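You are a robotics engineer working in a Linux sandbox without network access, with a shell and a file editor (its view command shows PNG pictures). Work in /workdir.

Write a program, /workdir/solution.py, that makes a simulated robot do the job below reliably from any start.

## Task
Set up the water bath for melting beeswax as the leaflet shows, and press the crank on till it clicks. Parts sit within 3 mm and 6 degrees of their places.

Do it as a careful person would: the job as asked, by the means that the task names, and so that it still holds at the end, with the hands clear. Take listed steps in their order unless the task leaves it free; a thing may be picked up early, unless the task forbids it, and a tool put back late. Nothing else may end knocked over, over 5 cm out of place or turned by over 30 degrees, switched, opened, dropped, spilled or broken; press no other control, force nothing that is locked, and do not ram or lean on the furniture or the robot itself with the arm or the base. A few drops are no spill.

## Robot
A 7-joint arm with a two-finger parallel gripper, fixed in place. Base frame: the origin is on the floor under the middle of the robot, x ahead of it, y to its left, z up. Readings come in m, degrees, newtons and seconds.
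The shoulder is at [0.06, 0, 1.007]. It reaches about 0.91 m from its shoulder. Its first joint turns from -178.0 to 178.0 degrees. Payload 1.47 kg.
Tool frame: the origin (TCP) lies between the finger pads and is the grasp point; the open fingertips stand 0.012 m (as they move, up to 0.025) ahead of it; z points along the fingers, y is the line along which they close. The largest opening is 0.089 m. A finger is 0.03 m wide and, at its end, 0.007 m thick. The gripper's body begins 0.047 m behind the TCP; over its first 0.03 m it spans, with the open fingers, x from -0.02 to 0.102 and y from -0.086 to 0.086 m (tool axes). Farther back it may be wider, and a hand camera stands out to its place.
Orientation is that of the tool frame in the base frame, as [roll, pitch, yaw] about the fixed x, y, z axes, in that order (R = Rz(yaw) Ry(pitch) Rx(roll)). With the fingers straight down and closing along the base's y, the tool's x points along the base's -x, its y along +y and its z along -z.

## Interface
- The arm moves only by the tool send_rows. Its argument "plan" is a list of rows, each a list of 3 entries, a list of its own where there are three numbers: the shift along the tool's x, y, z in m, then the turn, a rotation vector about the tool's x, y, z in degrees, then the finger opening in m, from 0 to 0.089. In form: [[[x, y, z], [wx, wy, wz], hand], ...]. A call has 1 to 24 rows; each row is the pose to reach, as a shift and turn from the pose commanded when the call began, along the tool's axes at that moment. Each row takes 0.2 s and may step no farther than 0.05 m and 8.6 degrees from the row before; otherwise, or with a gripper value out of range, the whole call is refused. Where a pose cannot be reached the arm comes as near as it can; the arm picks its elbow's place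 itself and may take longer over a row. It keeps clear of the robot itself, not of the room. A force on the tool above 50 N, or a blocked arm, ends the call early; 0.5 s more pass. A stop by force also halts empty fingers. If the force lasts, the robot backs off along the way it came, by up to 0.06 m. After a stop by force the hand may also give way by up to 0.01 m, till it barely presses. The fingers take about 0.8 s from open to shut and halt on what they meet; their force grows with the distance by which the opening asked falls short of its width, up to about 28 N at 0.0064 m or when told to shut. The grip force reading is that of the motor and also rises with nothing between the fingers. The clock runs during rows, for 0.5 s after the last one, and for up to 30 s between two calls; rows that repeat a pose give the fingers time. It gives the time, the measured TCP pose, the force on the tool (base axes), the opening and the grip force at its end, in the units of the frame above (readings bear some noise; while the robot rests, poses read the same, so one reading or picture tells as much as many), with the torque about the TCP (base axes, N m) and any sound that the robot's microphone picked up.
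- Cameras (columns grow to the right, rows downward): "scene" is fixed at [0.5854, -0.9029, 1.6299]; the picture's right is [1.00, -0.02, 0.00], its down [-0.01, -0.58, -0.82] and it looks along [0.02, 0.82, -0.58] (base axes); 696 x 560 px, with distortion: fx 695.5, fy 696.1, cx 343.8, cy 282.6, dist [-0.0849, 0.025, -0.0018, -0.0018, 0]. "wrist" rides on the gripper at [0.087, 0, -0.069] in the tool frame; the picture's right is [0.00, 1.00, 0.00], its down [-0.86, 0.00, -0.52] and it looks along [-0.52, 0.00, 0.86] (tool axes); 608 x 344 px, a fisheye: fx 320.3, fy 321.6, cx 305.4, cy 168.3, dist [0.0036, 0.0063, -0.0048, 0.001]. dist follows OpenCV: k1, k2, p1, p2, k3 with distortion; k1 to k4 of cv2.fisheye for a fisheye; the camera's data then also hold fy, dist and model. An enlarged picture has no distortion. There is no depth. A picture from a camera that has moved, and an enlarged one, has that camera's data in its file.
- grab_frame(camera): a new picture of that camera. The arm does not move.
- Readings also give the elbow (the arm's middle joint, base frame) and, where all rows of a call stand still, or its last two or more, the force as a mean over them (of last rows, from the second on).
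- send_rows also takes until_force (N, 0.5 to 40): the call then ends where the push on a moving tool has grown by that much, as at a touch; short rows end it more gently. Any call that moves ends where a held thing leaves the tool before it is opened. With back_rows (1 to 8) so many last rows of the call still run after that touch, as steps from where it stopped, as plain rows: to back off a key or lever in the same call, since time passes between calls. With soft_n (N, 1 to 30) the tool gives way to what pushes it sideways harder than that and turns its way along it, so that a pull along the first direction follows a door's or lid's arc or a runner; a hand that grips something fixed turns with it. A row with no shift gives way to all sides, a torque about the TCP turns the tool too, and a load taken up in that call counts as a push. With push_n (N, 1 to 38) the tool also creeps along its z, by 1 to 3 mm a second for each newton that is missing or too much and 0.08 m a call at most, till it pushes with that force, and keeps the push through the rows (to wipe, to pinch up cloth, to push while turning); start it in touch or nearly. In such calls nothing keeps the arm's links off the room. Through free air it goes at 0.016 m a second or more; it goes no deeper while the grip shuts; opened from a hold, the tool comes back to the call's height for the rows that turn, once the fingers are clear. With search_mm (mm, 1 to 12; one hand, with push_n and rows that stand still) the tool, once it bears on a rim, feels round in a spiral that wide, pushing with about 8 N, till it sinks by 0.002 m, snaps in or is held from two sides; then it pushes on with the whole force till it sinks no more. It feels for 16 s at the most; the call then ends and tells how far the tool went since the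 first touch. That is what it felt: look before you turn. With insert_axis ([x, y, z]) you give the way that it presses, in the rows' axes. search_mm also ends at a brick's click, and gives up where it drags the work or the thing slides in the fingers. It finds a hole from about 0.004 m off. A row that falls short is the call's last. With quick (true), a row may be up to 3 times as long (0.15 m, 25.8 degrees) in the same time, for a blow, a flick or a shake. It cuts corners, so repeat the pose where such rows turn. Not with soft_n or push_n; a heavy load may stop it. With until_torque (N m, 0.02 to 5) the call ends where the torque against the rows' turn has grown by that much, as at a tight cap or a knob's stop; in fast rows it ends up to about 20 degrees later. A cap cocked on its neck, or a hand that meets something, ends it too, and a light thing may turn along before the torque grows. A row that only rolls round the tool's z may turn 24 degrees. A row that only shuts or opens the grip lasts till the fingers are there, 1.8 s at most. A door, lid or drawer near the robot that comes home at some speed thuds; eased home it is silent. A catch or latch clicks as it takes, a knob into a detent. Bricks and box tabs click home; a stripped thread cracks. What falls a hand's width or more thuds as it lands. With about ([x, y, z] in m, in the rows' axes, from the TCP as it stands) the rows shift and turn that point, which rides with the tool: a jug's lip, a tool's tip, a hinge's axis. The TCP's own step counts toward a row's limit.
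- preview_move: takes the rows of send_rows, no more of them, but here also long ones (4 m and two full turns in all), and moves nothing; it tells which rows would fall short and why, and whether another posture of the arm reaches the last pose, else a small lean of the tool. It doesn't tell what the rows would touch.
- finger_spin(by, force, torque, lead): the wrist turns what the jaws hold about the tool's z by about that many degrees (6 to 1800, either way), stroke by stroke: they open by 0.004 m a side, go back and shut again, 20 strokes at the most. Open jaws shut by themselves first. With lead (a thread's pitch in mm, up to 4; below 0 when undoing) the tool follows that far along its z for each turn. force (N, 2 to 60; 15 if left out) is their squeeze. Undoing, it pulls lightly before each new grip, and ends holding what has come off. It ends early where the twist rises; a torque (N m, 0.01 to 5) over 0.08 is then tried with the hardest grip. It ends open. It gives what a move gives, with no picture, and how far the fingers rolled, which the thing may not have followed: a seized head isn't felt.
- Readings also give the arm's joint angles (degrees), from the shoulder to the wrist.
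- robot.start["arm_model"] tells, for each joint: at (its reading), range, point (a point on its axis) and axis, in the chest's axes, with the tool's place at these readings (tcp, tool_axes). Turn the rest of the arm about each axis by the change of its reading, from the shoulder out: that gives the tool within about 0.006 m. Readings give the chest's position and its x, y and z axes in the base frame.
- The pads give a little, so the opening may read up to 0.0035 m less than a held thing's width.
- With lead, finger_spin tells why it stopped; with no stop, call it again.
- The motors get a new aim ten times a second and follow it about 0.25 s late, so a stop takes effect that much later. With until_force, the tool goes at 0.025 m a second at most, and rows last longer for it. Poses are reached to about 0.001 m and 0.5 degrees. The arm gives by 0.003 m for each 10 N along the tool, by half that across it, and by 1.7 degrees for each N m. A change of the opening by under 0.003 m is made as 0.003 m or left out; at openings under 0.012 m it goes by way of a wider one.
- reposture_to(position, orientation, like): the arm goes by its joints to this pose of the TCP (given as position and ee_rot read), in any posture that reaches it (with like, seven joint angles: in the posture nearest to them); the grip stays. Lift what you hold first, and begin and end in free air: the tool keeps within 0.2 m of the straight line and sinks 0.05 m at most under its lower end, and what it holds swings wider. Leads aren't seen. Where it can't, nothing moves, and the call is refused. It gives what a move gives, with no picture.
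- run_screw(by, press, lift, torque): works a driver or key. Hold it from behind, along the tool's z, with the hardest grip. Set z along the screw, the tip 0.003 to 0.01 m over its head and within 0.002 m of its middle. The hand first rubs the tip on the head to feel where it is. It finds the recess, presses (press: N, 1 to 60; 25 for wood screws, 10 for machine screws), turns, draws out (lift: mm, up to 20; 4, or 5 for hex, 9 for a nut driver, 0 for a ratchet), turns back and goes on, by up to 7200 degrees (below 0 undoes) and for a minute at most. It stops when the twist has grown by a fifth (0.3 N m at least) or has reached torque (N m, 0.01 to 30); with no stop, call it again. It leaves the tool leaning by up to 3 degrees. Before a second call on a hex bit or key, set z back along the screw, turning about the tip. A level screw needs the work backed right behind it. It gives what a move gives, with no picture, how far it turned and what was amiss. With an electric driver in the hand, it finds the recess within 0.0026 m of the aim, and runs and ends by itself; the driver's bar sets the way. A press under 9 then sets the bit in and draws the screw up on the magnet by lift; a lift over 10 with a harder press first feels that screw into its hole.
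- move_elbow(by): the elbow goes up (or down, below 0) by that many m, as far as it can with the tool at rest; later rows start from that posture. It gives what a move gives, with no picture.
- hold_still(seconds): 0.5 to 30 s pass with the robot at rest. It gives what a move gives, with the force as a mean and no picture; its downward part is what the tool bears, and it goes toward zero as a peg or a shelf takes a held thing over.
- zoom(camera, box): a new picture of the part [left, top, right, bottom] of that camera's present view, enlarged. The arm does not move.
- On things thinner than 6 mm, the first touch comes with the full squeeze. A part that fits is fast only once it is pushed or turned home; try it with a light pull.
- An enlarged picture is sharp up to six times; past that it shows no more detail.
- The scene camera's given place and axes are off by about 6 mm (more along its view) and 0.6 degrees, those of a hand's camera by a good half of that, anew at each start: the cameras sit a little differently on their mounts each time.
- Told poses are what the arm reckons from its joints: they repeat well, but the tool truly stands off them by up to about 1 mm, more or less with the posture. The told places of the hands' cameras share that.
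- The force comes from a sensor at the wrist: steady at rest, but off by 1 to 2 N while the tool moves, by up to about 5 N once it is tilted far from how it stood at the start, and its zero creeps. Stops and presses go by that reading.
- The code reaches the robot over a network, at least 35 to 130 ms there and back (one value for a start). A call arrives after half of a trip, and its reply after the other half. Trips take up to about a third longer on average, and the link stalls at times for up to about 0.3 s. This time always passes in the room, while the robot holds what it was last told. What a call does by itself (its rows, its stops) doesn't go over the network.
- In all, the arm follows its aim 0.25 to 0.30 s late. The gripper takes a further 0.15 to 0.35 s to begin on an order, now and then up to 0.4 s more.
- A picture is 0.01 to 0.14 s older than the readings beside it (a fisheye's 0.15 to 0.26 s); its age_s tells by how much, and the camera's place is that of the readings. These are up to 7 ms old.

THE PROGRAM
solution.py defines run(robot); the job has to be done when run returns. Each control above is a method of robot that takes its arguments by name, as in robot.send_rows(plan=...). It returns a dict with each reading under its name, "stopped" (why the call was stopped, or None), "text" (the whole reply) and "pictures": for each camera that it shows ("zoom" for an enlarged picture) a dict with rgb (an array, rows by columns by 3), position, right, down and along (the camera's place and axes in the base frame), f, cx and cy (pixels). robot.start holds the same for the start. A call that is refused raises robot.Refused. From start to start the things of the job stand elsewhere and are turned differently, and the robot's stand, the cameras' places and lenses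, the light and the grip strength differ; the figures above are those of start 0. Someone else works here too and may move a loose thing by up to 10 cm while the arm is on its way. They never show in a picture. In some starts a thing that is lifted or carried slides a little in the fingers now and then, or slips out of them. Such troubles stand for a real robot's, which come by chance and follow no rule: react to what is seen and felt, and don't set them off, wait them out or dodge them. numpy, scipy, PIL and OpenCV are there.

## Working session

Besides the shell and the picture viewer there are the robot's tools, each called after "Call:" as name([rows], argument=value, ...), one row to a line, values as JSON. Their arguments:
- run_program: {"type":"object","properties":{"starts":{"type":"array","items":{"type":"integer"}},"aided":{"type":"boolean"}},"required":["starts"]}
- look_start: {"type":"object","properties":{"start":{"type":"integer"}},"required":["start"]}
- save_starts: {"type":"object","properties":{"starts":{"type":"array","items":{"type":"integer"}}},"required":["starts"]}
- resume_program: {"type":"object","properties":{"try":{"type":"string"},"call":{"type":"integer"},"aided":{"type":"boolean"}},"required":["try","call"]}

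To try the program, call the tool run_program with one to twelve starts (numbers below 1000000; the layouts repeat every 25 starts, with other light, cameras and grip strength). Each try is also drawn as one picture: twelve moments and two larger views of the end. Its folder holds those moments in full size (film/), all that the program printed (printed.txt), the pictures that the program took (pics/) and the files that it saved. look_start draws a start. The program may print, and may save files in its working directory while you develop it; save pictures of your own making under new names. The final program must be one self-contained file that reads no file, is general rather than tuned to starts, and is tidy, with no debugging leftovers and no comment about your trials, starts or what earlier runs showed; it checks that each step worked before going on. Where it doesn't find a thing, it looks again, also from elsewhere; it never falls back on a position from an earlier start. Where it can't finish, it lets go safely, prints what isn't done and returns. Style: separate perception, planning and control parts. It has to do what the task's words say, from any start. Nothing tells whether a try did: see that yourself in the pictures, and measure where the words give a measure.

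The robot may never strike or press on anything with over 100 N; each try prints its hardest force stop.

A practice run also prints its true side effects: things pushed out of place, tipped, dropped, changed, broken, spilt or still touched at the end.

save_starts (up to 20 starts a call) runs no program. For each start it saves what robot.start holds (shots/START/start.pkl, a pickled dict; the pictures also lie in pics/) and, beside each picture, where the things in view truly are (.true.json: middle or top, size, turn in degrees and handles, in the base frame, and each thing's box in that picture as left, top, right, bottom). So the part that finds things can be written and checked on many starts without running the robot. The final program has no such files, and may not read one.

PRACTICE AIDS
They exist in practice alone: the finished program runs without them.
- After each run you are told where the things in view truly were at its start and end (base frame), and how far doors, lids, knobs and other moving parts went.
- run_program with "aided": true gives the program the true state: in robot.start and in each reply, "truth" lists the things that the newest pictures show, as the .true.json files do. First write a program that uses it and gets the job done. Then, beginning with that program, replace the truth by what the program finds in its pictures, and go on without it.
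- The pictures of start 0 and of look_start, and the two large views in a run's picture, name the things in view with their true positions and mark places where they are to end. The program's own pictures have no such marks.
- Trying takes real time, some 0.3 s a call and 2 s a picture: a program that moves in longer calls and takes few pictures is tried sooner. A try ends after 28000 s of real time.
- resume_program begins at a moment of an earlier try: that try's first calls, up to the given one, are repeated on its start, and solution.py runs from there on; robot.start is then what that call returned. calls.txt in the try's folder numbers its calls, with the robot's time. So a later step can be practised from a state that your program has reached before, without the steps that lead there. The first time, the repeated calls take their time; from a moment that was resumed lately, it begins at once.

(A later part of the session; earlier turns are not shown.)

```bash
cd /workdir && cat src/f_world.py
```

```text
# ======================================================================
# Perception: what stands where
# ======================================================================

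BOARD_THICKNESS = 0.01
FIXTURES = ["board", "leaflet"]
SEATED = (0.0028, 5.0)  # how far (m, degrees) a part may be off its place
PLAY = 0.004            # how far pan and cover can shift on the stand

# The directions of a thing that usually point down while it lies on the board, where that isn't its foot.
RESTS = collections.defaultdict(lambda: [-Z], crank=[(0.09, 1, 0), (0.09, -1, 0), -Z], thermometer=[X, (1, 0, -0.3)])

# Turned so, a thing shows nearly the same edges.
LOOK_ALIKES = {"cover": frame(about(Z, 180)), "beaker": frame(about(X, 180), 0.085 * Z)}

# The least share of a thing's contours that has to lie on edges of the pictures.
LEAST_AGREEMENT = collections.defaultdict(lambda: 0.48, beaker=0.3, holder=0.4, pan=0.45, tealight=0.42)

# How a held part may be off in the tool's axes: as it was gripped, and after a slide between the pads.
GRIP_DOUBT = np.r_[0.0012, 0.0005, 0.001, np.radians([1.0, 2.0, 1.5])]
SLIDE_DOUBT = np.r_[0.005, 0.001, 0.005, np.radians([2.0, 8.0, 3.0])]


def rest_turns(name, downs, degrees):
    """Orientations of a thing that rests in one of the given ways, turned about the vertical in steps."""
    turns = []
    for down in unit(downs):
        tip = about(X, 180) if down[2] > 0.999 else turn_onto(down, -Z)
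        period = SYMMETRY[name] if abs(down[2]) > 0.999 else 360
        turns += [about(Z, yaw) @ tip for yaw in np.arange(0, max(period, 1), degrees)]
    return turns


def all_downs(name, degrees):
    """Directions all round a thing, about so far apart, of which no two are alike."""
    downs = []
    for slope in np.linspace(0, 180, int(180 / degrees) + 1):
        count = max(1, round(SYMMETRY[name] * np.sin(np.radians(slope)) / degrees))
        downs += [about(Z, SYMMETRY[name] * index / count) @ about(Y, slope) @ Z for index in range(count)]
    return downs


def align_camera(camera, bodies, views, spread):
    """Corrects a camera's mount so that its views show known bodies where they are."""
    seen = [body.moved(body.pose, body.held) for body in bodies]
    hunt(seen, views, [], spread, rounds=3)
    view = views[0]
    error = inverse(view.told) @ bodies[0].placed(view.tool) @ inverse(seen[0].placed(view.tool)) @ view.pose
    camera.error = np.r_[error[:3, 3], rotation_vector(error[:3, :3])]


def by_camera(views):
    """The wrist camera's views and the scene camera's."""
    return [[view for view in views if view.camera.name == name] for name in ("wrist", "scene")]


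def alike(name, pose, like):
    """Of the poses in which a thing looks the same, the one that is turned least from another."""
    if not SYMMETRY[name]:
        return unspun(pose, like)
    return min(spun(pose, np.arange(0, 360, SYMMETRY[name])), key=lambda turned_pose: pose_gap(turned_pose, like)[1])


class World:
    """The things on the table as far as they have been found, and which of them make up the bath so far."""

    def __init__(self):
        self.bodies, self.table, self.installed = {}, TABLE_HEIGHT, ["stand"]

    def __getitem__(self, name):
        return self.bodies[name]

    def add(self, body):
        self.bodies[body.name] = body

    def standing(self, without=()):
        return [body for body in self.bodies.values() if not body.held and body.name not in without]

    def others(self, name):
        return [body for body in self.bodies.values() if body.name != name]

    @contextlib.contextmanager
    def supposing(self, body):
        """For a while, takes the body as being there."""
        before = self.bodies.get(body.name)
        self.add(body)
        try:
            yield body
        finally:
            del self.bodies[body.name]
            if before is not None:
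                self.add(before)

    def fenced(self):
        """For a while, takes as full all the room over the board that things not yet found may fill."""
        return self.supposing(Body("fence", FENCE_SHAPE, self["board"].pose))

    @contextlib.contextmanager
    def built_up_to(self, name):
        """For a while, takes all the parts that come before the named one as being in their places."""
        with contextlib.ExitStack() as stack:
            for earlier in list(SEATS)[:list(SEATS).index(name)]:
                if earlier not in self.installed:
                    stack.enter_context(self.supposing(Body(earlier, SHAPES[earlier], self.goals(earlier)[0])))
            yield

    @property
    def load(self):
        return next((body for body in self.bodies.values() if body.held), None)

    @property
    def landmark(self):
        """The topmost large part of the bath, by which the whole of it is tracked."""
        return [name for name in ("stand", "pan", "cover") if name in self.installed][-1]

    def update(self, body):
        """Takes over a thing's new pose; the bath goes along with its landmark, the stand only beyond the play."""
        if body.name == self.landmark:
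            old = self[body.name].pose
            change = levelled(alike(body.name, body.pose, old)) @ inverse(levelled(old))
            in_play = np.linalg.norm(self.towards_axis(body.pose[:3, 3], np.inf)) < PLAY
            for name in self.installed[1:] if in_play else self.installed:
                self[name].pose = change @ self[name].pose
        self.add(body)

    def seat(self, name):
        """Where a part belongs; the paddle lines up with the cover, and the crank with the paddle."""
        seat, parent = SEATS[name], self[SEATS[name].parent].pose
        lined_up = alike(seat.parent, parent, self["cover"].pose) if seat.parent in ("beaker", "paddle") else parent
        on_axis, origin = carry(parent, np.array([(0, 0, seat.z), (seat.x, 0, seat.z)]) * MM)
        return frame(levelled(lined_up)[:3, :3], origin + self.towards_axis(on_axis, seat.play * MM))

    def towards_axis(self, point, most):
        """The level shift that takes a point to the stand's axis, or at most so far that way."""
        shift = (self["stand"].pose[:3, 3] - point) * [1, 1, 0]
        return unit(shift) * min(np.linalg.norm(shift), most)

    def goals(self, name):
        return spun(self.seat(name), SEATS[name].turns or range(0, 360, 15))

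    def nearest_goal(self, name, pose):
        if not SYMMETRY[name]:
            return unspun(self.seat(name), pose)
        return min(self.goals(name), key=lambda goal: pose_gap(goal, pose)[1])

    def misfit(self, name):
        """By how much (m, degrees) a part is off its place."""
        body = self[name]
        goal = body.moved(self.nearest_goal(name, body.pose))
        return float(np.linalg.norm(body.centre - goal.centre)), pose_gap(body.pose, goal.pose)[1]

    def is_seated(self, name, slack=0.0):
        """Whether a part sits at its place; the crank may stand a little high, and turned any way."""
        if name == "crank":
            offset = (self[name].pose - self.seat(name))[:3, 3]
            return np.linalg.norm(offset[:2]) < 0.004 and abs(offset[2]) < 0.009 and tilt(self[name].pose) < 10
        distance, angle = self.misfit(name)
        return distance < SEATED[0] + slack and angle < SEATED[1]

    def ground(self, points):
        """The points dropped onto the board or the table."""
        local = carry(inverse(self["board"].pose), points)
        on_board = (np.abs(local[:, :2]) < self["board"].shape.high[:2]).all(1)
        return np.c_[points[:, :2], self.table + BOARD_THICKNESS * on_board]

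    def stands_level(self, body):
        return not body.held and tilt(body.pose) < 5 and abs(body.pose[2, 3] - self.table - BOARD_THICKNESS) < 0.003

    def places(self, step, near=None, radius=0.0):
        """A grid of places on and round the board, or near a point."""
        if near is None:
            grid = np.stack(np.meshgrid(np.arange(-0.44, 0.44, step), np.arange(-0.22, 0.2, step), [0.0]), -1)
            return self.ground(carry(self["board"].pose, grid.reshape(-1, 3)))
        grid = np.stack(np.meshgrid(*[np.arange(-radius, radius, step)] * 2, [0.0]), -1).reshape(-1, 3)
        return self.ground(near + grid[np.linalg.norm(grid, axis=1) < radius])

    def gap(self, body):
        """The distance from a body to whatever is nearest; below zero where they overlap."""
        return clearance(body.pose[None], body.shape.probe, self.standing([body.name]), self.table)[0]

    def spread(self, body, shift):
        """The doubt about a standing body's pose, given that about its place."""
        turn = np.degrees(shift / body.shape.radius)
        if self.stands_level(body) or body.name in ("pan", "cover") and body.name in self.installed:
            return doubt(shift, 0.1, turn, 0.0004)
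        return doubt(shift, turn, lift=0.7 * shift)

    def fit(self, body, views, spread):
        """A copy of the body drawn onto the pictures' edges from within the spread, and its agreement."""
        fitted, scene = body.moved(body.pose, body.held), self.others(body.name)
        hunt([fitted], views, scene, spread)
        share = settle(fitted, views, scene, spread)
        return fitted.moved(alike(body.name, fitted.pose, body.pose), body.held), share

    def track(self, name, views):
        """Looks for a thing close to where it is thought to be; returns whether it is there.

        As the arm may hide more from the scene camera than it seems to, a good wrist view also counts by itself."""
        body = self[name]
        spreads = ([GRIP_DOUBT, SLIDE_DOUBT, 2 * SLIDE_DOUBT] if body.held
                   else [self.spread(body, 0.0012), self.spread(body, 0.005)])
        fits = [self.fit(body, views, spread) for spread in spreads]
        fitted, share = fits[np.argmax([share - 0.04 * index for index, (_, share) in enumerate(fits)])]
        if self.is_credible(fitted, share):
            self.update(fitted)
            return True
        close_ups = [view for view in by_camera(views)[0] if share_in_sight(body, view, self.others(name)) > 0.25]
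        return 0 < len(close_ups) < len(views) and self.track(name, close_ups)

    def track_spin(self, name, views):
        """Takes over a thing's turn about its own axis where the views clearly show one."""
        fits = [self.fit(self[name], views, doubt(0.001, 0.5, spin, 0.0004)) for spin in (1, 10, 25)]
        fitted, share = fits[np.argmax([share - 0.03 * index for index, (_, share) in enumerate(fits)])]
        if self.is_credible(fitted, share):
            self.update(fitted)

    def is_credible(self, body, share):
        """Whether a fit agrees well enough with the pictures and, if the thing is loose, rests on something."""
        is_loose = not body.held and body.name not in self.installed
        return share > LEAST_AGREEMENT[body.name] and not (is_loose and abs(self.gap(body)) > 0.0045)

    def seems_moved(self, name, views):
        """Whether the views show a thing's place without the thing."""
        body, scene = self[name], self.others(name)
        views = [view for view in views if share_in_sight(body, view, scene) > 0.5]
        if not views:
            return False
        return settle(body.moved(body.pose), views, scene, self.spread(body, 0.001)) < LEAST_AGREEMENT[name]

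    def match_load(self, names, views):
        """Fits the held part and the named things together, so that they are right as against each other."""
        free = [(self.load, GRIP_DOUBT)] + [(self[name], self.spread(self[name], 0.0007)) for name in names]
        before = [body.pose for body, _ in free]
        adjust(free, [], views, list(self.bodies.values()), [], FINE_BLURS)
        for (body, _), pose in zip(free, before):
            body.pose = alike(body.name, body.pose, pose)

    def guesses(self, name, places, degrees):
        """Sets of poses that a thing may be in: at rest as usual, on its way into its seat, and heaped on anything."""
        shape, middle = SHAPES[name], self["board"].centre
        yield Relief(middle, self.ground, []).lay(shape, rest_turns(name, RESTS[name], degrees), places)
        if name in SEATS and SEATS[name].parent in set(self.installed) & set(self.bodies):
            heights = np.arange(0, SEATS[name].depth + 6, 4)
            shifts = [spot for z in heights for spot in grid_of((-4, 0, 4), (-4, 0, 4), z)]
            seats = spun(self.seat(name), np.arange(0, max(SYMMETRY[name], 1), degrees))
            yield np.concatenate([shifted(seats, shift) for shift in np.array(shifts) * MM])
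        if name in SEATS:
            turns = rest_turns(name, all_downs(name, max(degrees, 12)), max(degrees, 12))
            relief = Relief(middle, self.ground, self.standing([name, "board"]))
            yield relief.lay(shape, turns, places, 0.002 + 0.08 * shape.radius)

    def find(self, name, views, near=None, radius=0.0, thorough=False):
        """Searches the views for a thing that isn't in the hand; returns its body or None.

        Unusual poses are tried only by a thorough search, and only till one fits beyond doubt."""
        shape, surveys = SHAPES[name], [Survey(view, self.others(name)) for view in views]
        step = float(np.clip(shape.radius / 6, 0.005, 0.009))
        degrees, found = min(15.0, np.degrees(1.3 * step / shape.radius)), []
        for index, poses in enumerate(self.guesses(name, self.places(step, near, radius), degrees)):
            lean = 7.0 if shape.radius < 0.05 else 5.0 if index else 1.0
            for pose in scan(shape, poses, surveys, step, doubt(0.5 * step, lean, 0.5 * degrees, 0.003)):
                for guess in [pose, pose @ LOOK_ALIKES[name]] if name in LOOK_ALIKES else [pose]:
                    body, share = self.fit(Body(name, shape, guess), views, doubt(0.0015, 0.5 * lean, 0.15 * degrees))
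                    share -= 0.06 * (min(angle_between(down, -body.pose[2, :3]) for down in RESTS[name]) > 20)
                    if self.is_credible(body, share):
                        rating = rate_poses(shape, guess[None], surveys, 0.22 * step)[0]
                        found.append((share + 0.3 * rating, share, body))
            if not thorough or any(share > LEAST_AGREEMENT[name] + 0.2 for _, share, _ in found):
                break
        return max(found, key=lambda item: item[0])[2] if found else None

    def find_bath(self, views):
        """Searches the views for the stand near its last place and moves the bath there; returns whether it could."""
        rest = copy.copy(self)
        rest.bodies = {name: body for name, body in self.bodies.items() if name not in self.installed}
        stand, old = rest.find("stand", views, self["stand"].centre, 0.13), self["stand"].pose
        if stand is None:
            return False
        self.set_down(stand)
        for name in self.installed:
            self[name].pose = alike("stand", stand.pose, old) @ inverse(old) @ self[name].pose
        return self.track(self.landmark, views)

    def set_down(self, body):
        """Stands a body that is all but level exactly on the board."""
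        if self.stands_level(body):
            top = [[*body.centre[:2], self.table + BOARD_THICKNESS]]
            body.pose = resting(body.shape, levelled(body.pose)[:3, :3], np.array(top))[0]

    def calibrate(self, eyes, views):
        """Works out both cameras' true mounts from views of the fingers and the board."""
        board = self["board"]
        wrist, scene = by_camera(views)
        align_camera(eyes.wrist, [hand_body(wrist[0].opening)], wrist, doubt(0.004, 0.02))
        hunt([board], wrist, [], doubt(0.012, 0.02, 1.0, 0.005), rounds=3)
        align_camera(eyes.scene, [board], scene, doubt(0.012, 0.4, 1.0, 0.008))
        self.refine(eyes, views, ["board"], [0.002, 0.0015, 0.001, 0.001])
        self.level_board(board.centre[2] + BOARD_THICKNESS / 2)
        eyes.wrist.beige, eyes.scene.beige = board_colour(board, wrist), board_colour(board, scene)

    def recalibrate(self, eyes, views):
        """Works the mounts out anew from the things found, which tell more than the flat board does."""
        (wrist, scene), things = by_camera(views), self.standing(FIXTURES)
        for body in things:
            self.add(self.fit(body, wrist, doubt(0.0015, 1.0))[0])
        self.refine(eyes, wrist, [body.name for body in things], FINE_BLURS)
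        for view in scene:
            view.slip = np.zeros(6)
        align_camera(eyes.scene, self.standing(["leaflet"]), scene, doubt(0.004, 0.6))
        self.refine(eyes, views, [body.name for body in things], (0.0015,) + FINE_BLURS)
        if "stand" in self.bodies:
            self.level_board(self["stand"].pose[2, 3])

    def refine(self, eyes, views, names, blurs):
        """Adjusts the cameras of the views and the named things together."""
        free = [(self[name], doubt(0.005, 0.1 if name == "board" else 2, 1)) for name in names]
        hand = hand_body(next(view.opening for view in views if view.camera is eyes.wrist))
        adjust(free, [hand], views, self.standing(), list({view.camera: None for view in views}), blurs)

    def level_board(self, top):
        """Lays the board flat with its top at that height; the leaflet stands behind it."""
        board = self["board"]
        self.table = top - BOARD_THICKNESS
        board.pose = levelled(frame(board.pose[:3, :3], [*board.centre[:2], self.table]))
        self.add(Body("leaflet", SHAPES["leaflet"], board.pose @ frame(origin=0.1945 * Y)))
```

```bash
cd /workdir && cat src/k_job.py
```

```text
# ======================================================================
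# Control: the job
# ======================================================================

TOUCH = 3.5         # newtons
HARD_PRESS = 40.0   # newtons
ATTEMPTS = 12


class Handler:
    """Takes parts and puts them down, by sight and touch."""

    def __init__(self, arm, pilot, observer, planner, world):
        self.arm, self.pilot, self.observer, self.planner, self.world = arm, pilot, observer, planner, world
        self.plan = None

    @contextlib.contextmanager
    def trying(self, plan):
        """Tells the planner if what is done meanwhile goes wrong."""
        try:
            yield
        except Trouble:
            self.planner.failed.append(plan)
            raise

    def grasp(self, name, plan):
        """Goes to a part, looks at it from close by and shuts the fingers on it; returns the part's pose."""
        world = self.world
        self.arm.opening, before = opening_round(plan.width), world[name].pose
        with self.trying(plan):
            self.pilot.travel(backed(plan.pose @ plan.grip, APPROACH))
        if not self.observer.confirm(name):
            raise Trouble(f"the {name} isn't where it was")
        world.set_down(world[name])
        with self.trying(plan):
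            adapted = self.planner.adapted(name, plan, world[name].pose @ inverse(before))
            if adapted is None:
                raise Trouble(f"the {name} lies otherwise than it seemed")
            self.pinch(name, adapted)
        return adapted.pose

    def pinch(self, name, plan):
        arm, tool, self.plan = self.arm, plan.pose @ plan.grip, plan
        arm.follow([backed(tool, 0.035)], 0.015)
        if arm.follow([backed(tool, 0.012)], 0.005, until_force=TOUCH):
            arm.follow([tool], 0.003, until_force=TOUCH)
        if pose_gap(arm.tool, tool)[0] < 0.003:
            arm.set_opening(0.0)
        if not (arm.opening == 0 and self.grips()):
            arm.set_opening(opening_round(plan.width))
            self.draw_back()
            raise Trouble(f"the fingers didn't get hold of the {name}")

    def take(self, name, plan):
        pose = self.grasp(name, plan)
        self.world.add(self.world[name].moved(inverse(self.arm.tool) @ pose, held=True))
        self.arm.follow([shifted(self.arm.aim, plan.rise * Z)], 0.01)
        if not self.holds():
            raise Trouble(f"the {name} isn't in the hand")

    def grips(self):
        return max(self.plan.width - 0.0045, self.plan.width / 2) < self.arm.width < self.plan.width + 0.003

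    def holds(self):
        return self.grips() and self.observer.confirm(self.world.load.name)

    def waiting_pose(self, goal, depth):
        """The tool pose at which the load waits over a goal that lies so deep."""
        return shifted(goal @ inverse(self.world.load.pose), (depth + LIFT) * Z)

    def hover(self, goal, depth, aside=np.zeros(3)):
        """Carries the load to where it waits over a goal, or aside from there; returns views of both."""
        load = self.world.load
        self.pilot.travel(shifted(self.waiting_pose(goal, depth), aside))
        centre = carry(goal, load.shape.centre * [1, 1, 0.5]) + (depth + LIFT / 2) * Z + aside / 2
        views = self.observer.glance(centre, max(load.shape.radius, 0.05) + 0.035 + np.linalg.norm(aside) / 2)
        if not (self.grips() and self.world.track(load.name, views)):
            raise Trouble(f"the {load.name} isn't in the hand")
        return views

    def can_leave(self, goal, depth):
        load = self.world.load
        return self.planner.can_leave(load.name, goal @ inverse(load.pose), self.plan.width, depth, 0.0)

    def line_up(self):
        """Brings the load over its place in the bath till the pictures show it there; returns that place."""
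        world, name, goal = self.world, self.world.load.name, None
        telling = ("stand", world.landmark, SEATS[name].parent, "paddle")
        guides = [other for other in world.installed if other in telling]
        for _ in range(5):
            target = self.planner.seat_target(name)
            goal = self.planner.best_goal(world.load, self.plan.width, target) if goal is None else goal
            if goal is None:
                break
            aside = self.observer.sidestep(self.waiting_pose(goal, target.depth))
            views = self.hover(goal, target.depth, aside)
            if world.track(world.landmark, views):
                world.match_load(guides, views)
                if aside.any() and self.can_leave(world.nearest_goal(name, goal), target.depth):
                    world.match_load(guides, self.hover(world.nearest_goal(name, goal), target.depth))
            else:
                self.observer.search_bath()
            goal = world.nearest_goal(name, goal)
            distance, angle = pose_gap(shifted(goal, (target.depth + LIFT) * Z), self.arm.tool @ world.load.pose)
            if not self.can_leave(goal, target.depth):
                goal = None
            elif distance < 0.003 and angle < 2.5:
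                return goal
        raise Trouble(f"the {name} can't be put in with this grip")

    def lower(self, tool, depth, entry=np.zeros(3)):
        """Lowers the load, slowly where it enters (shifted by entry) and where it lands, till it touches.

        Returns how far above the given tool pose that was."""
        legs = [(depth + 0.015, entry, 0.01), (depth + 0.004, entry, 0.005), (depth - 0.005, entry, 0.0015),
                (0.003, 0.0, 0.004), (-0.004, 0.0, 0.001)]
        for height, shift, step in legs:
            if height < 0 or 0.003 <= height < self.arm.aim[2, 3] - tool[2, 3] - 0.002:
                if not self.arm.follow([shifted(tool, shift + height * Z)], step, until_force=TOUCH):
                    break
        return self.arm.tool[2, 3] - tool[2, 3]

    def insert(self):
        """Puts the load into its place in the bath and lets go of it."""
        name = self.world.load.name
        for radius in (0, 2, 4):
            if self.feel_in(self.line_up(), np.array(ring_of(radius, 0, 3 * radius)) * MM):
                if name == "crank":
                    self.press()
                return self.release()
        self.planner.failed.append(self.plan)
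        raise Trouble(f"the {name} doesn't go in")

    def feel_in(self, goal, shifts):
        """Lowers the load at a goal and, while it lands on a rim, shifted from there; returns whether it went in."""
        arm, load = self.arm, self.world.load
        tool, depth = goal @ inverse(load.pose), SEATS[load.name].depth * MM
        shaft = carry(self.world["paddle"].pose, 0.11 * Z) if load.name == "lid" else goal[:3, 3]
        entry, height = (shaft - goal[:3, 3]) * [1, 1, 0], None
        for shift in [np.zeros(3), *shifts]:
            if height is not None:
                arm.follow([shifted(arm.aim, 0.005 * Z), shifted(tool, shift + entry + (height + 0.005) * Z)], 0.003)
            height = self.lower(shifted(tool, shift), depth, entry)
            if not self.grips():
                raise Trouble(f"the {load.name} isn't in the hand")
            if height < (depth - 0.004 if load.name == "crank" else 0.0028):
                return True
        arm.follow([shifted(arm.aim, (depth + LIFT - height) * Z)], 0.008)
        return False

    def press(self):
        """From a touch, presses straight down harder and harder till there is a click, and eases off again."""
        arm = self.arm
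        start, touch, unloaded, clicks = arm.aim, arm.tool, arm.force[2], arm.clicks
        for _ in range(12):
            spare, drift = HARD_PRESS - arm.force[2] + unloaded, (arm.tool - touch)[:3, 3]
            if arm.clicks > clicks or spare < 1 or drift[2] < -0.012:
                break
            if not arm.follow([shifted(arm.aim, -drift * [1, 1, 0] - 0.004 * Z)], 0.002, until_force=min(spare, 40.0)):
                break
        arm.follow([shifted(start, (arm.tool - touch)[2, 3] * Z)], 0.006)

    def park(self, target):
        """Puts the load down on the board."""
        goal = self.planner.best_goal(self.world.load, self.plan.width, target)
        if goal is None:
            raise Trouble(f"there is no place to put the {self.world.load.name} down")
        self.hover(goal, 0.0)
        self.lower(goal @ inverse(self.world.load.pose), 0.0)
        self.release()

    def put_back(self):
        """Lets down whatever the fingers hold, by touch alone, where they took it."""
        tool = self.plan.pose @ self.plan.grip
        self.pilot.travel(shifted(tool, (self.plan.rise + LIFT) * Z))
        self.arm.follow([shifted(tool, -0.01 * Z)], 0.003, until_force=TOUCH)
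        self.release()

    def unload(self):
        """Empties the hand after something went wrong."""
        load = self.world.load
        if self.arm.width < 0.0015:
            self.world.add(load.moved(self.arm.tool @ load.pose))
            self.observer.search(load.name)
            return
        with contextlib.suppress(Trouble):
            if self.holds():
                self.park(self.planner.resting_target(load.name, self.plan.pose))
        if self.world.load is not None:
            self.put_back()

    def release(self):
        load = self.world.load
        self.world.add(load.moved(self.arm.tool @ load.pose))
        self.let_go(load.name)

    def let_go(self, name):
        self.arm.set_opening(opening_to_release(self.plan.width))
        self.draw_back()
        if not self.observer.confirm(name):
            raise Trouble(f"the {name} didn't stay where it was put")

    def draw_back(self):
        self.arm.follow([backed(self.arm.aim, APPROACH)], 0.01)


class Job:
    """Goes through the leaflet's steps, checks each and tries again where one goes wrong."""

    def __init__(self, robot):
        kinematics = Kinematics(robot.start)
        self.arm, self.world = Arm(robot), World()
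        self.planner = Planner(kinematics, self.world)
        self.pilot = Pilot(self.arm, self.planner.router, self.world)
        self.observer = Observer(self.arm, Eyes(self.arm, kinematics), self.pilot, self.world)
        self.handler = Handler(self.arm, self.pilot, self.observer, self.planner, self.world)

    def persist(self, step, name):
        """Repeats a step that concerns the named part till it reports that it is done."""
        trouble, troubles = None, 0
        for _ in range(ATTEMPTS):
            try:
                if trouble or name not in self.world.bodies:
                    self.recover(name, afresh=troubles > 1)
                    trouble = None
                if step(name):
                    return
            except Trouble as error:
                trouble, troubles = error, troubles + 1
        raise trouble or Trouble(f"the {name} doesn't come right")

    def recover(self, name, afresh):
        """Empties the hand and finds the part again, if asked without trusting its last pose."""
        if self.world.load is not None:
            self.handler.unload()
        elif afresh or name not in self.world.bodies or not self.observer.confirm(name):
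            self.observer.search(name)

    def install(self, name):
        if self.world.is_seated(name):
            self.world.installed.append(name)
            return True
        self.observer.check_table()
        plan, direct = self.planner.next_move(name)
        if plan is None:
            raise Trouble(f"there is no way to grip the {name}")
        self.handler.take(name, plan)
        if direct:
            self.handler.insert()
        else:
            self.handler.park(Target(plan.goal[None], 0.0, 0.0))
        return False

    def make_room(self, name):
        """Moves away the parts that would be hard to get at once the bath has grown beside them."""
        self.observer.check_table()
        for body in self.world.standing(self.world.installed):
            plan = body.name in SEATS and self.planner.way_out(body)
            if plan:
                self.handler.take(body.name, plan)
                self.handler.park(Target(plan.goal[None], 0.0, 0.0))
                return False
        return True

    def note_spin(self, name):
        """Looks through the beaker at the paddle, which the lid may have turned as it slid down the shaft."""
        self.world.track_spin(name, self.observer.glance(self.world[name].centre, 0.07))
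        return True

    def press_crank(self, name):
        """Presses on the hub with shut fingertips unless the crank has clicked already."""
        if self.arm.clicks:
            return True
        tool = self.planner.crank_press()
        if tool is None:
            raise Trouble("the crank's hub can't be reached")
        self.arm.opening = 0.0
        self.pilot.travel(shifted(tool, LIFT * Z))
        self.handler.lower(tool, 0.0)
        self.handler.press()
        self.arm.follow([shifted(tool, LIFT * Z)], 0.01)
        self.observer.confirm(name)
        return False

    def crank_angle(self):
        """Degrees from the direction of the thermometer's socket to that of the crank."""
        return wrap(heading(self.world["crank"].pose[:3, 0]) - heading(self.world["cover"].pose[:3, 0]))

    def swing_crank_aside(self, name):
        angle = self.crank_angle()
        if abs(angle) > 60:
            return True
        sides = sorted((80, -80), key=lambda side: abs(side - angle))
        self.turn_crank(name, [side - angle for side in sides])
        return False

    def point_crank(self, name):
        angle, to_axis = self.crank_angle(), self.world.towards_axis(self.world[name].pose[:3, 3], np.inf)
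        if abs(angle) < 3 and np.linalg.norm(to_axis) < 0.0025:
            return True
        self.turn_crank(name, [-angle])
        return False

    def turn_crank(self, name, choices):
        """Turns the crank by its hub, by the first of the angles that the arm can manage, and centres it."""
        plan = next(filter(None, map(self.planner.crank_turn, choices)), None)
        if plan is None:
            raise Trouble("the crank can't be turned")
        pose, world = levelled(self.handler.grasp(name, plan)), self.world
        start, degrees = self.arm.tool, wrap(heading(plan.goal[:3, 0]) - heading(pose[:3, 0]))
        shares, to_axis = np.linspace(0, 1, 25)[1:], world.towards_axis(pose[:3, 3], 0.0025)
        arc = shifted(spun(pose, degrees * shares), to_axis * shares[:, None])
        self.arm.follow(arc @ inverse(pose) @ self.arm.aim, 0.01, 5.0)
        turned = heading(self.arm.tool[:3, 1]) - heading(start[:3, 1])
        for body in (world[name], world["paddle"]):
            body.pose = shifted(spun(body.pose, turned), to_axis)
        self.handler.let_go(name)

    def steps(self):
        """The steps in their order: the wording, the method that does it and the part that it concerns."""
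        tealight, *others, crank, thermometer = [(f"putting in the {name}", self.install, name) for name in SEATS]
        return [("finding the stand", lambda name: True, "stand"),
                tealight,
                ("making room round the stand", self.make_room, "stand"),
                *others,
                ("looking how the paddle is turned", self.note_spin, "paddle"),
                crank,
                ("pressing the crank till it clicks", self.press_crank, "crank"),
                ("swinging the crank aside", self.swing_crank_aside, "crank"),
                thermometer,
                ("pointing the crank as the leaflet shows", self.point_crank, "crank")]

    def withdraw(self):
        """Leaves the hand empty and clear of everything."""
        with contextlib.suppress(Trouble):
            if self.world.load is not None:
                self.handler.unload()
        with contextlib.suppress(Trouble):
            self.pilot.rise(HIGH_UP)

    def run(self):
        todo = self.steps()
        try:
            self.observer.survey()
            while todo:
                self.persist(*todo[0][1:])
                todo.pop(0)
            for name in self.observer.inspect_bath():
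                print(f"Not done: the {name} isn't seen at its place.")
        except Trouble as trouble:
            print(f"Stopped, as {trouble}. Not done: {'; '.join(step[0] for step in todo) or 'the last look'}.")
        self.withdraw()


def run(robot):
    Job(robot).run()
```

```bash
cd /workdir && cat src/g_plan.py src/h_grasp.py
```

```text
# ======================================================================
# Planning: reach, room and routes
# ======================================================================

class Kinematics:
    """The arm with its elbow straight up, kept well inside its joints' ranges."""

    LOW = np.radians([-170, -100, 0, 39, -125, -5, -166])
    HIGH = np.radians([170, 110, 0, 172, 125, 168, 166])

    def __init__(self, start):
        model, chest = start["arm_model"], frame(np.transpose(start["chest axes"]), start["chest position"])
        self.points, self.axes = carry(chest, model["point"]), unit(model["axis"] @ chest[:3, :3].T)
        self.tool = chest @ frame(rotation(rotation_vector(np.transpose(model["tool_axes"]))), model["tcp"])
        self.given, self.shoulder = np.radians(model["at"]), self.points[1]

    def forward(self, angles):
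        """Tool poses, joint axes and points on these axes, for rows of joint angles."""
        turn, shift = np.tile(np.eye(3), (len(angles), 1, 1)), np.zeros((len(angles), 3))
        axes, points = [], []
        for axis, point, change in zip(self.axes, self.points, (angles - self.given).T):
            axes.append(turn @ axis)
            points.append(turn @ point + shift)
            turn = turn @ rotation(change[:, None] * axis)
            shift = points[-1] - turn @ point
        return frames(turn, shift) @ self.tool, np.stack(axes, 1), np.stack(points, 1)

    def solve(self, tools):
        """Joint angles for a stack of tool poses, and which of the poses they reach."""
        offset = tools[:, :3, 3] - 0.2 * tools[:, :3, 2] - self.shoulder
        outward = unit(offset * [1, 1, 0])
        swing = np.arctan2(outward[:, 1], outward[:, 0])
        roll = np.arctan2((tools[:, :3, 1] * outward).sum(1), (tools[:, :3, 0] * outward).sum(1))
        angles = np.tile(np.radians([0.0, 10, 0, 95, 0, 65, 0]), (len(tools), 1))
        angles[:, 0], angles[:, 6] = swing, -roll
        todo, reached = np.arange(len(tools)), np.zeros(len(tools), bool)
        for _ in range(20):
            poses, axes, points = self.forward(angles[todo])
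            miss = np.c_[tools[todo, :3, 3] - poses[:, :3, 3],
                         0.25 * rotation_vector(tools[todo, :3, :3] @ np.swapaxes(poses[:, :3, :3], 1, 2))]
            reached[todo] = np.linalg.norm(miss, axis=1) < 0.0007
            rates = np.concatenate([np.cross(axes, poses[:, None, :3, 3] - points), 0.25 * axes], 2)
            rates[:, 2] = 0
            damped = np.swapaxes(rates, 1, 2) @ rates + 1e-4 * np.eye(6)
            step = (rates @ np.linalg.solve(damped, miss[..., None]))[..., 0]
            step /= np.maximum(1, np.abs(step).max(1, keepdims=True) / 0.5)
            angles[todo] = (angles[todo] + step).clip(self.LOW, self.HIGH)
            todo = todo[~reached[todo]]
            if not len(todo):
                break
        return angles, reached

    def strain(self, tools):
        """How awkward each pose is for the arm; infinite where it is out of reach."""
        angles, reached = self.solve(tools)
        elbow, twist, bend, roll = np.degrees(angles[:, 3:]).T
        strain = (ramp(-elbow, -62, -39) ** 2 + 3 * ramp(-elbow, -48, -39)
                  + ramp(abs(twist), 30, 125) ** 2 + ramp(-bend, -35, 5) ** 2
                  + 0.15 * ramp(abs(roll), 0, 166) + 0.6 * ramp(abs(roll), 135, 166))
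        return np.where(reached, strain, np.inf)

    def links(self, angles):
        """Middles of spheres that fill the arm from the shoulder to the hand; the forearm starts beside the elbow."""
        tools, axes, points = self.forward(angles)
        beside, forearm = points[:, 3] - 0.062 * axes[:, 3], points[:, 4] - 0.24 * axes[:, 4]
        knots = [points[:, 1], points[:, 3], beside, forearm - 0.04 * axes[:, 3], forearm, points[:, 4],
                 carry(tools, [[0, 0, -0.25]])[:, 0], points[:, 6]]
        return np.stack([a + (b - a) * share for a, b, count in zip(knots, knots[1:], (5, 1, 3, 1, 5, 1, 2))
                         for share in np.arange(1, count + 1) / count], 1)


@functools.lru_cache(maxsize=None)
def hand_probe(opening, spacing=0.004):
    """Points on the hand's skin, each with the extra room that it should keep."""
    fingers = finger_shape(opening).skin(spacing)
    rest = np.vstack([palm_shape(opening).skin(2.5 * spacing), CAMERA_SHAPE.skin(2.5 * spacing)])
    return np.vstack([np.c_[fingers, np.zeros(len(fingers))], np.c_[rest, np.full(len(rest), 0.004)]])


def probe_for(opening, load=None):
    probe = hand_probe(round(opening, 3))
    if load is None:
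        return probe
    return np.vstack([probe, np.c_[carry(load.pose, load.shape.probe[:, :3]), load.shape.probe[:, 3]]])


def clearance(tools, probe, bodies, table, reach=0.03):
    """For each tool pose, the least room between the probe and the table or a body, capped at reach."""
    points = carry(tools.astype(np.float32), probe[:, :3].astype(np.float32)).reshape(-1, 3)
    room, (x, y, z) = points[:, 2] - table, np.ascontiguousarray(points.T)
    for body in bodies:
        corners = carry(body.pose, body.shape.corners)
        low, high = corners.min(0) - reach, corners.max(0) + reach
        near = np.flatnonzero((z < high[2]) & (x > low[0]) & (x < high[0]) & (y > low[1]) & (y < high[1]))
        if len(near):
            room[near] = np.minimum(room[near], body.shape.distance(carry(inverse(body.pose), points[near]), reach))
    return (np.minimum(room, reach).reshape(len(tools), -1) - probe[:, 3]).min(1)


class Router:
    """Finds ways for the hand between the things on the table."""

    MARGIN, LEAST_MARGIN = 0.02, 0.006     # on the way, and where the hand rises or comes down at its ends

    def __init__(self, kinematics, world):
        self.kinematics, self.world = kinematics, world

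    def room(self, tools, probe, without=()):
        return clearance(tools, probe, self.world.standing(without), self.world.table)

    def arm_is_clear(self, tools):
        """Whether the arm reaches each pose with its links off the things."""
        angles, reached = self.kinematics.solve(tools)
        links = self.kinematics.links(angles)
        room = clearance(frames(np.eye(3), links.reshape(-1, 3)), np.zeros((1, 4)), self.world.standing(),
                         self.world.table, 0.1)
        return reached & (room.reshape(len(tools), -1).min(1) > LINK_RADIUS + 0.01)

    def route(self, start, goal, probe):
        """A free path between two poses that rises no higher than it has to, or None."""
        room_at_ends = self.room(np.array([start, goal]), probe)
        for path in (path for pull in (0.0, 0.04, 0.08, 0.13, 0.19) for path in self._sweeps(start, goal, pull)):
            length = np.r_[0, np.cumsum(step_lengths(path, 1.0, 500.0))]
            need = np.minimum(self.MARGIN, np.minimum(room_at_ends[0] + 0.4 * length,
                                                      room_at_ends[1] + 0.4 * (length[-1] - length)) - 0.001)
            path = self._lifted(path, length, need, probe)
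            if path is not None:
                path = np.concatenate([[start], straight_path(start, path[0]), path[1:], straight_path(path[-1], goal)])
                least = min(need.min() - 0.001, self.LEAST_MARGIN)
                if self.arm_is_clear(path[2:]).all() and self.room(path, probe).min() >= least:
                    return path
        return None

    def _sweeps(self, start, goal, pull):
        """Two paths that draw in towards the shoulder, cross over and go out; the less awkward one is first.

        One crosses in a line while it turns the way that the last joint allows; the other moves all joints evenly."""
        kinematics = self.kinematics
        first, last = (shifted(pose, pull * unit((kinematics.shoulder - pose[:3, 3]) * [1, 1, 0]))
                       for pose in (start, goal))
        angles = kinematics.solve(np.array([first, last]))[0]
        change = angles[1] - angles[0]
        spin = np.degrees(change[0] - change[6])
        spin += wrap(heading(last[:3, 1]) - heading(first[:3, 1]) - spin)
        lean = rotation_vector(first[:3, :3].T @ about(Z, -spin) @ last[:3, :3])
        distance = np.linalg.norm(last[:3, 3] - first[:3, 3])
        count = int(max(distance / 0.02, abs(spin) / 7, np.linalg.norm(lean) / 0.1)) + 1
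        shares = np.arange(1, count + 1)[:, None] / count
        in_line = frames(about(Z, spin * shares) @ first[:3, :3] @ rotation(lean * shares),
                         first[:3, 3] + (last[:3, 3] - first[:3, 3]) * shares)
        by_joints = kinematics.forward(angles[0] + change * shares)[0]
        crossings = [in_line, by_joints]
        if kinematics.strain(in_line).max() > kinematics.strain(by_joints).max() + 0.3:
            crossings.reverse()
        return [np.concatenate([[start], straight_path(start, poses[0]), poses[1:], straight_path(poses[-1], goal)])
                for poses in crossings]

    def _lifted(self, path, length, need, probe):
        """The path raised wherever it lacks room, or None if that doesn't help."""
        lifts, tight = np.zeros(len(path)), np.arange(len(path))
        for _ in range(16):
            tight = tight[self.room(shifted(path[tight], lifts[tight, None] * Z), probe) < need[tight]]
            if not len(tight):
                apart = (np.abs(length[:, None] - length) - 0.03).clip(0, None)
                return shifted(path, (lifts - 1.2 * apart).max(1)[:, None] * Z)
            lifts[tight] += 0.015
        return None

    def viewpoint(self, target, distance, look, roll, opening=OPEN):
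        """A tool pose from which the wrist camera sees the target about along `look`.

        roll is the wished angle (degrees) of the camera round the hand, from the side away from the shoulder."""
        aims = [about(Z, azimuth) @ about(Y, 180 - tilt) @ about(Z, spin)
                for tilt in (4, 15, 26, 37, 48, 59) for azimuth in range(0, 360, 20) for spin in range(0, 360, 20)]
        aims = np.array(aims)
        tools = frames(aims @ about(X, -8), target - distance * aims[:, :, 2]) @ inverse(WRIST_CAMERA)
        outward = heading(target - self.kinematics.shoulder)
        rolls = wrap(np.degrees(np.arctan2(tools[:, 1, 0], tools[:, 0, 0])) - outward)
        cost = np.arccos((aims[:, :, 2] @ unit(look)).clip(-1, 1)) * 4 + np.abs(rolls - roll) / 60
        cost += 5 * ramp(tools[:, 2, 2], -0.8, -0.3)
        cost += self.kinematics.strain(tools)
        for index in np.argsort(cost)[:np.isfinite(cost).sum()]:
            tool = tools[index:index + 1]
            if self.room(tool, probe_for(opening))[0] > self.MARGIN and self.arm_is_clear(tool)[0]:
                return tool[0]
        return None
# ======================================================================
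# Planning: how to take a part and how to put it down
# ======================================================================

APPROACH = 0.05     # the hand comes in and leaves along its fingers by this much
LIFT = 0.025        # a part is lifted, and waits over its place, this far clear
LEAST_ROOM = 0.0012
MOST_LEAN = 78.0
AWKWARD = 6.0       # the cost from which on a transfer is worth avoiding


class Transfer(collections.namedtuple("Transfer", "pose hold grip rise goal cost")):
    """pose: the part as it lies; grip: the tool in the part's frame; rise: its lift; goal: where it goes."""

    @property
    def width(self):
        return self.hold.width * MM


# Poses that a part may go to, what speaks against each, and how deep it goes in there.
Target = collections.namedtuple("Target", "goals costs depth")


def opening_round(width):
    return min(OPEN, width + 0.012)


def opening_to_release(width):
    return min(OPEN, max(width + 0.008, 0.014))


@functools.lru_cache(maxsize=None)
def grips_of(hold, flips):
    """Tool poses in the part's frame that pinch it at the hold, and what speaks against each."""
    contact = np.linspace((hold.x, hold.y, hold.low), (hold.x, hold.y, hold.high), 21) * MM
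    tip, grips, costs = fingertip(hold.width * MM), [], []
    for flip, lean in itertools.product(flips, np.arange(-150, 151, 7.5)):
        turn = about(Z, hold.azimuth + 90 + flip) @ about(Y, 180 + lean)
        sides = (-10, -5, 0, 5, 10) if abs(lean) > 20 else (0,)
        for depth, side in itertools.product((1, 2.5, 4, 5.5, 7, 10, 14), sides):
            grip = frame(turn, contact[10] - turn @ (side * MM, 0, tip - depth * MM))
            across, _, along = carry(inverse(grip), contact).T
            bite = np.minimum(0.015 - np.abs(across), np.minimum(tip - along, along - tip + 0.038))
            length = (bite > 0.001).mean() * (hold.high - hold.low)
            if length > 6 and bite.max() > 0.003:
                grips.append(grip)
                costs.append(hold.cost + 1.5 * (1 - min(length, 18) / 18) + 1.5 * ramp(-bite.max(), -0.007, -0.003)
                             + 20 * abs(across[bite > 0.001].mean()))
    return np.array(grips), np.array(costs)


def lean_of(tools):
    return 180 - tilt(tools)


def lean_cost(tools):
    return np.where(lean_of(tools) < MOST_LEAN, 0.7 * (lean_of(tools) / 45) ** 2, np.inf)


class Planner:
    """Chooses grips that work both where a part lies and where it is to go; shuns those of plans that failed."""

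    def __init__(self, kinematics, world):
        self.kinematics, self.world, self.router = kinematics, world, Router(kinematics, world)
        self.failed = []

    def outward(self, points):
        return unit((points - self.kinematics.shoulder) * [1, 1, 0])

    def seat_target(self, name):
        """A part's place in the bath. The thermometer needs its socket within reach and the crank out of its way."""
        goals = self.world.goals(name)
        costs = np.zeros(len(goals))
        if name == "cover":
            costs = 6 * ramp(goals[:, :3, 0] @ self.outward(goals[0, :3, 3]), -0.1, 0.6)
        if name == "crank":
            costs = np.array([{0: 1.5, 180: 0.5}.get(turn, 0.0) for turn in SEATS[name].turns])
        return Target(goals, costs, SEATS[name].depth * MM)

    def parking_target(self, name, down):
        """Free poses on the board, turned every way, for a part that rests with the given direction down."""
        shape, board = SHAPES[name], self.world["board"]
        spots = carry(board.pose, np.array(grid_of(range(-280, 281, 28), range(-120, 121, 24), 10)) * MM)
        obstacles, skin = self.world.standing([name, "board"]), shape.skin(max(0.004, shape.radius / 8))
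        reach = np.linalg.norm((spots - self.kinematics.shoulder)[:, :2], axis=1)
        goals, costs = [], []
        for yaw in range(0, 360, 30):
            poses = resting(shape, about(Z, yaw) @ rest_turns(name, [down], 360)[0], spots)
            rim = (board.shape.high[:2] - np.abs(carry(inverse(board.pose) @ poses, skin)[..., :2])).min((1, 2))
            room = clearance(poses, np.c_[skin, np.zeros(len(skin))], obstacles, -np.inf, 0.09)
            cost = np.where(np.minimum(rim, room) > 0.012,
                            3 * np.abs(reach - 0.57) + 15 * (0.09 - room) + ramp(-rim, -0.05, -0.01), np.inf)
            best = distinct(shape, poses, 1 / (1 + cost), 2, 0.08)
            goals.extend(poses[best])
            costs.extend(cost[best])
        return Target(np.reshape(goals, (-1, 4, 4)), np.array(costs), 0.0)

    def resting_target(self, name, pose):
        """Free poses on the board for a part that rests in one of its usual ways or, failing that, as in that pose."""
        targets = [self.parking_target(name, down) for down in RESTS[name] + [-pose[2, :3]]]
        goals = np.concatenate([target.goals for target in targets])
        costs = np.concatenate([target.costs + 3 * (target is targets[-1]) for target in targets])
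        if not SYMMETRY[name]:
            return Target(np.concatenate([spun(goal, range(0, 360, 30)) for goal in goals]), np.repeat(costs, 12), 0.0)
        return Target(goals, costs, 0.0)

    def next_move(self, name):
        """The transfer that takes a part to its place or, where that is better, to a stopover; and which it is."""
        body, target = self.world[name], self.seat_target(name)
        direct = self.transfer(body, target)
        if direct is not None and direct.cost < AWKWARD:
            return direct, True
        detour = self.stopover(body, target, direct.cost + 1.5 if direct else np.inf)
        return detour or direct, detour is None

    def way_out(self, body):
        """A transfer that takes a part away before the growing bath hems it in; None where there is no need."""
        with self.world.built_up_to(body.name):
            if self.transfer(body, self.seat_target(body.name), limit=AWKWARD):
                return None
            target = self.resting_target(body.name, body.pose)
            later = self.transfer(body, target)
        return self.transfer(body, target, limit=min(later.cost - 1.5, AWKWARD) if later else AWKWARD)

    def crank_turn(self, degrees):
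        """A grip on the crank's hub and the tool's path that turn it by that much, or by a part of it; or None."""
        crank = self.world["crank"]
        for share in (1.0, 0.5, 0.25):
            arc = spun(levelled(crank.pose), np.linspace(0, share * degrees, 25))
            plan = self.transfer(crank, Target(arc[-1:], 0.0, 0.0), HUB_HOLDS, limit=AWKWARD - 2 * share)
            if plan is not None and self.router.arm_is_clear(arc @ plan.grip).all():
                rolls = self.kinematics.solve(arc @ plan.grip)[0][:, 6]
                if np.abs(np.diff(rolls)).max() < 1:
                    return plan
        return None

    def crank_press(self):
        """The pose at which the shut fingertips touch the top of the crank's hub, or None."""
        crank = self.world["crank"]
        turns = np.array([about(Z, azimuth) @ about(Y, 180 + lean)
                          for azimuth in range(0, 360, 30) for lean in range(-40, 41, 10)])
        corners = finger_shape(0.0).corners @ np.swapaxes(turns, 1, 2)
        lowest = corners[..., 2:] < corners[..., 2:].min(1, keepdims=True) + 1e-4
        tools = frames(turns, carry(crank.pose, HUB_TOP * Z) - (corners * lowest).sum(1) / lowest.sum(1))
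        costs = self._costs(shifted(tools, 0.005 * Z), LIFT, [(0.0, ())])
        return tools[costs.argmin()] if np.isfinite(costs.min()) else None

    def stopover(self, body, target, limit=np.inf):
        """A transfer to a place on the board from which the part can go on to the target, or None."""
        best = None
        for down in RESTS[body.name]:
            parking = self.parking_target(body.name, down)
            if self.transfer(body, parking, limit=limit) is None:
                continue
            for goal, cost in zip(parking.goals, parking.costs):
                with self.world.supposing(body.moved(goal)) as parked:
                    onward = self.transfer(parked, target, limit=limit - cost - 1)
                first = onward and self.transfer(body, Target(goal[None], cost + onward.cost, 0.0), limit=limit)
                if first:
                    best, limit = first, first.cost - 0.3
        return best

    def transfer(self, body, target, holds=None, limit=np.inf):
        """The best way, costing less than the limit, to move the body to the target; or None."""
        name, is_round, best = body.name, not SYMMETRY[body.name], None
        poses = spun(body.pose, heading(body.pose[2, :2]) + np.arange(0, 360, 15)) if is_round else body.pose[None]
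        rise = self._rise(body)
        for hold in (holds or HOLDS[name]) if len(target.goals) else ():
            (grips, costs), width = grips_of(hold, (0,) if is_round else (0, 180)), hold.width * MM
            for plan in self.failed:
                costs = costs + (plan.hold is hold) * ramp((grips[:, :3, :3] * plan.grip[:3, :3]).sum((1, 2)), 2.9, 3.0)
            least = (costs + lean_cost(poses @ grips[:, None]).min(1)
                     + (lean_cost(target.goals @ grips[:, None]) + target.costs).min(1))
            order = np.argsort(least)
            for batch in np.array_split(order, len(order) * max(len(poses), 8) // 600 + 1):
                batch = batch[least[batch] < limit]
                picks = costs[batch, None] + self._costs(poses @ grips[batch, None], rise,
                                                         [(opening_round(width), ()), (width, [name])])
                useful = picks.min(1, initial=np.inf) < limit
                batch, picks = batch[useful], picks[useful]
                places = target.costs + self._place_costs(name, target.goals @ grips[batch, None], width, target.depth)
                for _ in range(12 * bool(len(batch))):
                    index = (picks.min(1) + places.min(1)).argmin()
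                    pick, place = picks[index].argmin(), places[index].argmin()
                    plan = Transfer(poses[pick], hold, grips[batch[index]], rise, target.goals[place],
                                    picks[index, pick] + places[index, place])
                    if plan.cost >= limit:
                        break
                    if not self.can_take(name, plan):
                        picks[index, pick] = np.inf
                    elif not self.can_leave(name, plan.goal @ plan.grip, width, target.depth):
                        places[index, place] = np.inf
                    else:
                        best, limit = plan, plan.cost - 0.05
        return best

    def adapted(self, name, plan, change):
        """The plan after a change of the part's pose, or None. Where room is short, a slight turn isn't followed."""
        poses, hold = [change @ plan.pose], plan.hold
        if pose_gap(poses[0], plan.pose)[1] < 5:
            contact = carry(plan.pose, np.array([hold.x, hold.y, (hold.low + hold.high) / 2]) * MM)
            poses += [shifted(plan.pose, carry(change, contact) - contact + lift * Z) for lift in (0.0, 0.001)]
        plans = (plan._replace(pose=pose) for pose in poses)
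        return next((plan for plan in plans if self.can_take(name, plan, 0.0)), None)

    def best_goal(self, load, width, target):
        """The best of the target's goals for a part that is in the hand already, or None."""
        tools = target.goals @ inverse(load.pose)
        costs = target.costs + self._place_costs(load.name, tools, width, target.depth)
        for index in np.argsort(costs)[:np.isfinite(costs).sum()]:
            if self.can_leave(load.name, tools[index], width, target.depth):
                return target.goals[index]
        return None

    def _rise(self, body):
        """How far a part has to be lifted to come clear of what it sits in."""
        heights = np.arange(LIFT, 0.13, 0.01)
        bath = [self.world[name] for name in self.world.installed if name != body.name]
        room = clearance(shifted(np.tile(body.pose, (len(heights), 1, 1)), heights[:, None] * Z),
                         body.shape.probe, bath, -np.inf)
        return heights[np.argmax(room >= min(0.012, room.max()))]

    def _place_costs(self, name, tools, width, depth):
        return self._costs(tools, depth + LIFT, [(opening_to_release(width), [name]), (width, [name])])

    def _costs(self, tools, rise, hands):
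        """What speaks against each of an array of tool poses: lean, strain and lack of room for the given hands."""
        flat = tools.reshape(-1, 4, 4)
        costs, room = lean_cost(flat), np.full(len(flat), np.inf)
        for poses in (shifted(flat, rise * Z), backed(flat, APPROACH), flat):
            live = np.flatnonzero(np.isfinite(costs))
            if len(live):
                costs[live] += 0.4 * self.kinematics.strain(poses[live])
        for opening, without in hands:
            live = np.flatnonzero(np.isfinite(costs) & (room > LEAST_ROOM))
            for batch in np.array_split(live, len(live) // 500 + 1) if len(live) else ():
                probe = hand_probe(round(opening, 3), 0.009)
                room[batch] = np.minimum(room[batch], self.router.room(flat[batch], probe, without))
        costs += np.where(room > LEAST_ROOM, 2.0 * ramp(-room, -0.005, -LEAST_ROOM) ** 2, np.inf)
        return costs.reshape(tools.shape[:-2])

    def _is_free(self, start, end, opening, without, room):
        path = np.concatenate([[start], straight_path(start, end, 0.01)])
        return (self.router.room(path, probe_for(opening), without).min() > room - 0.0005
                and self.router.arm_is_clear(path[[0, -1]]).all())

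    def can_take(self, name, plan, room=LEAST_ROOM):
        tool = plan.pose @ plan.grip
        return (self._is_free(backed(tool, APPROACH), tool, opening_round(plan.width), (), room)
                and self._is_free(tool, shifted(tool, plan.rise * Z), plan.width, [name], room))

    def can_leave(self, name, tool, width, depth, room=LEAST_ROOM):
        """Whether the hand can lower a part to that pose, let go of it and draw back."""
        return (self._is_free(shifted(tool, (depth + LIFT) * Z), tool, width, [name], room)
                and self._is_free(tool, backed(tool, APPROACH), opening_to_release(width), [name], room))
```

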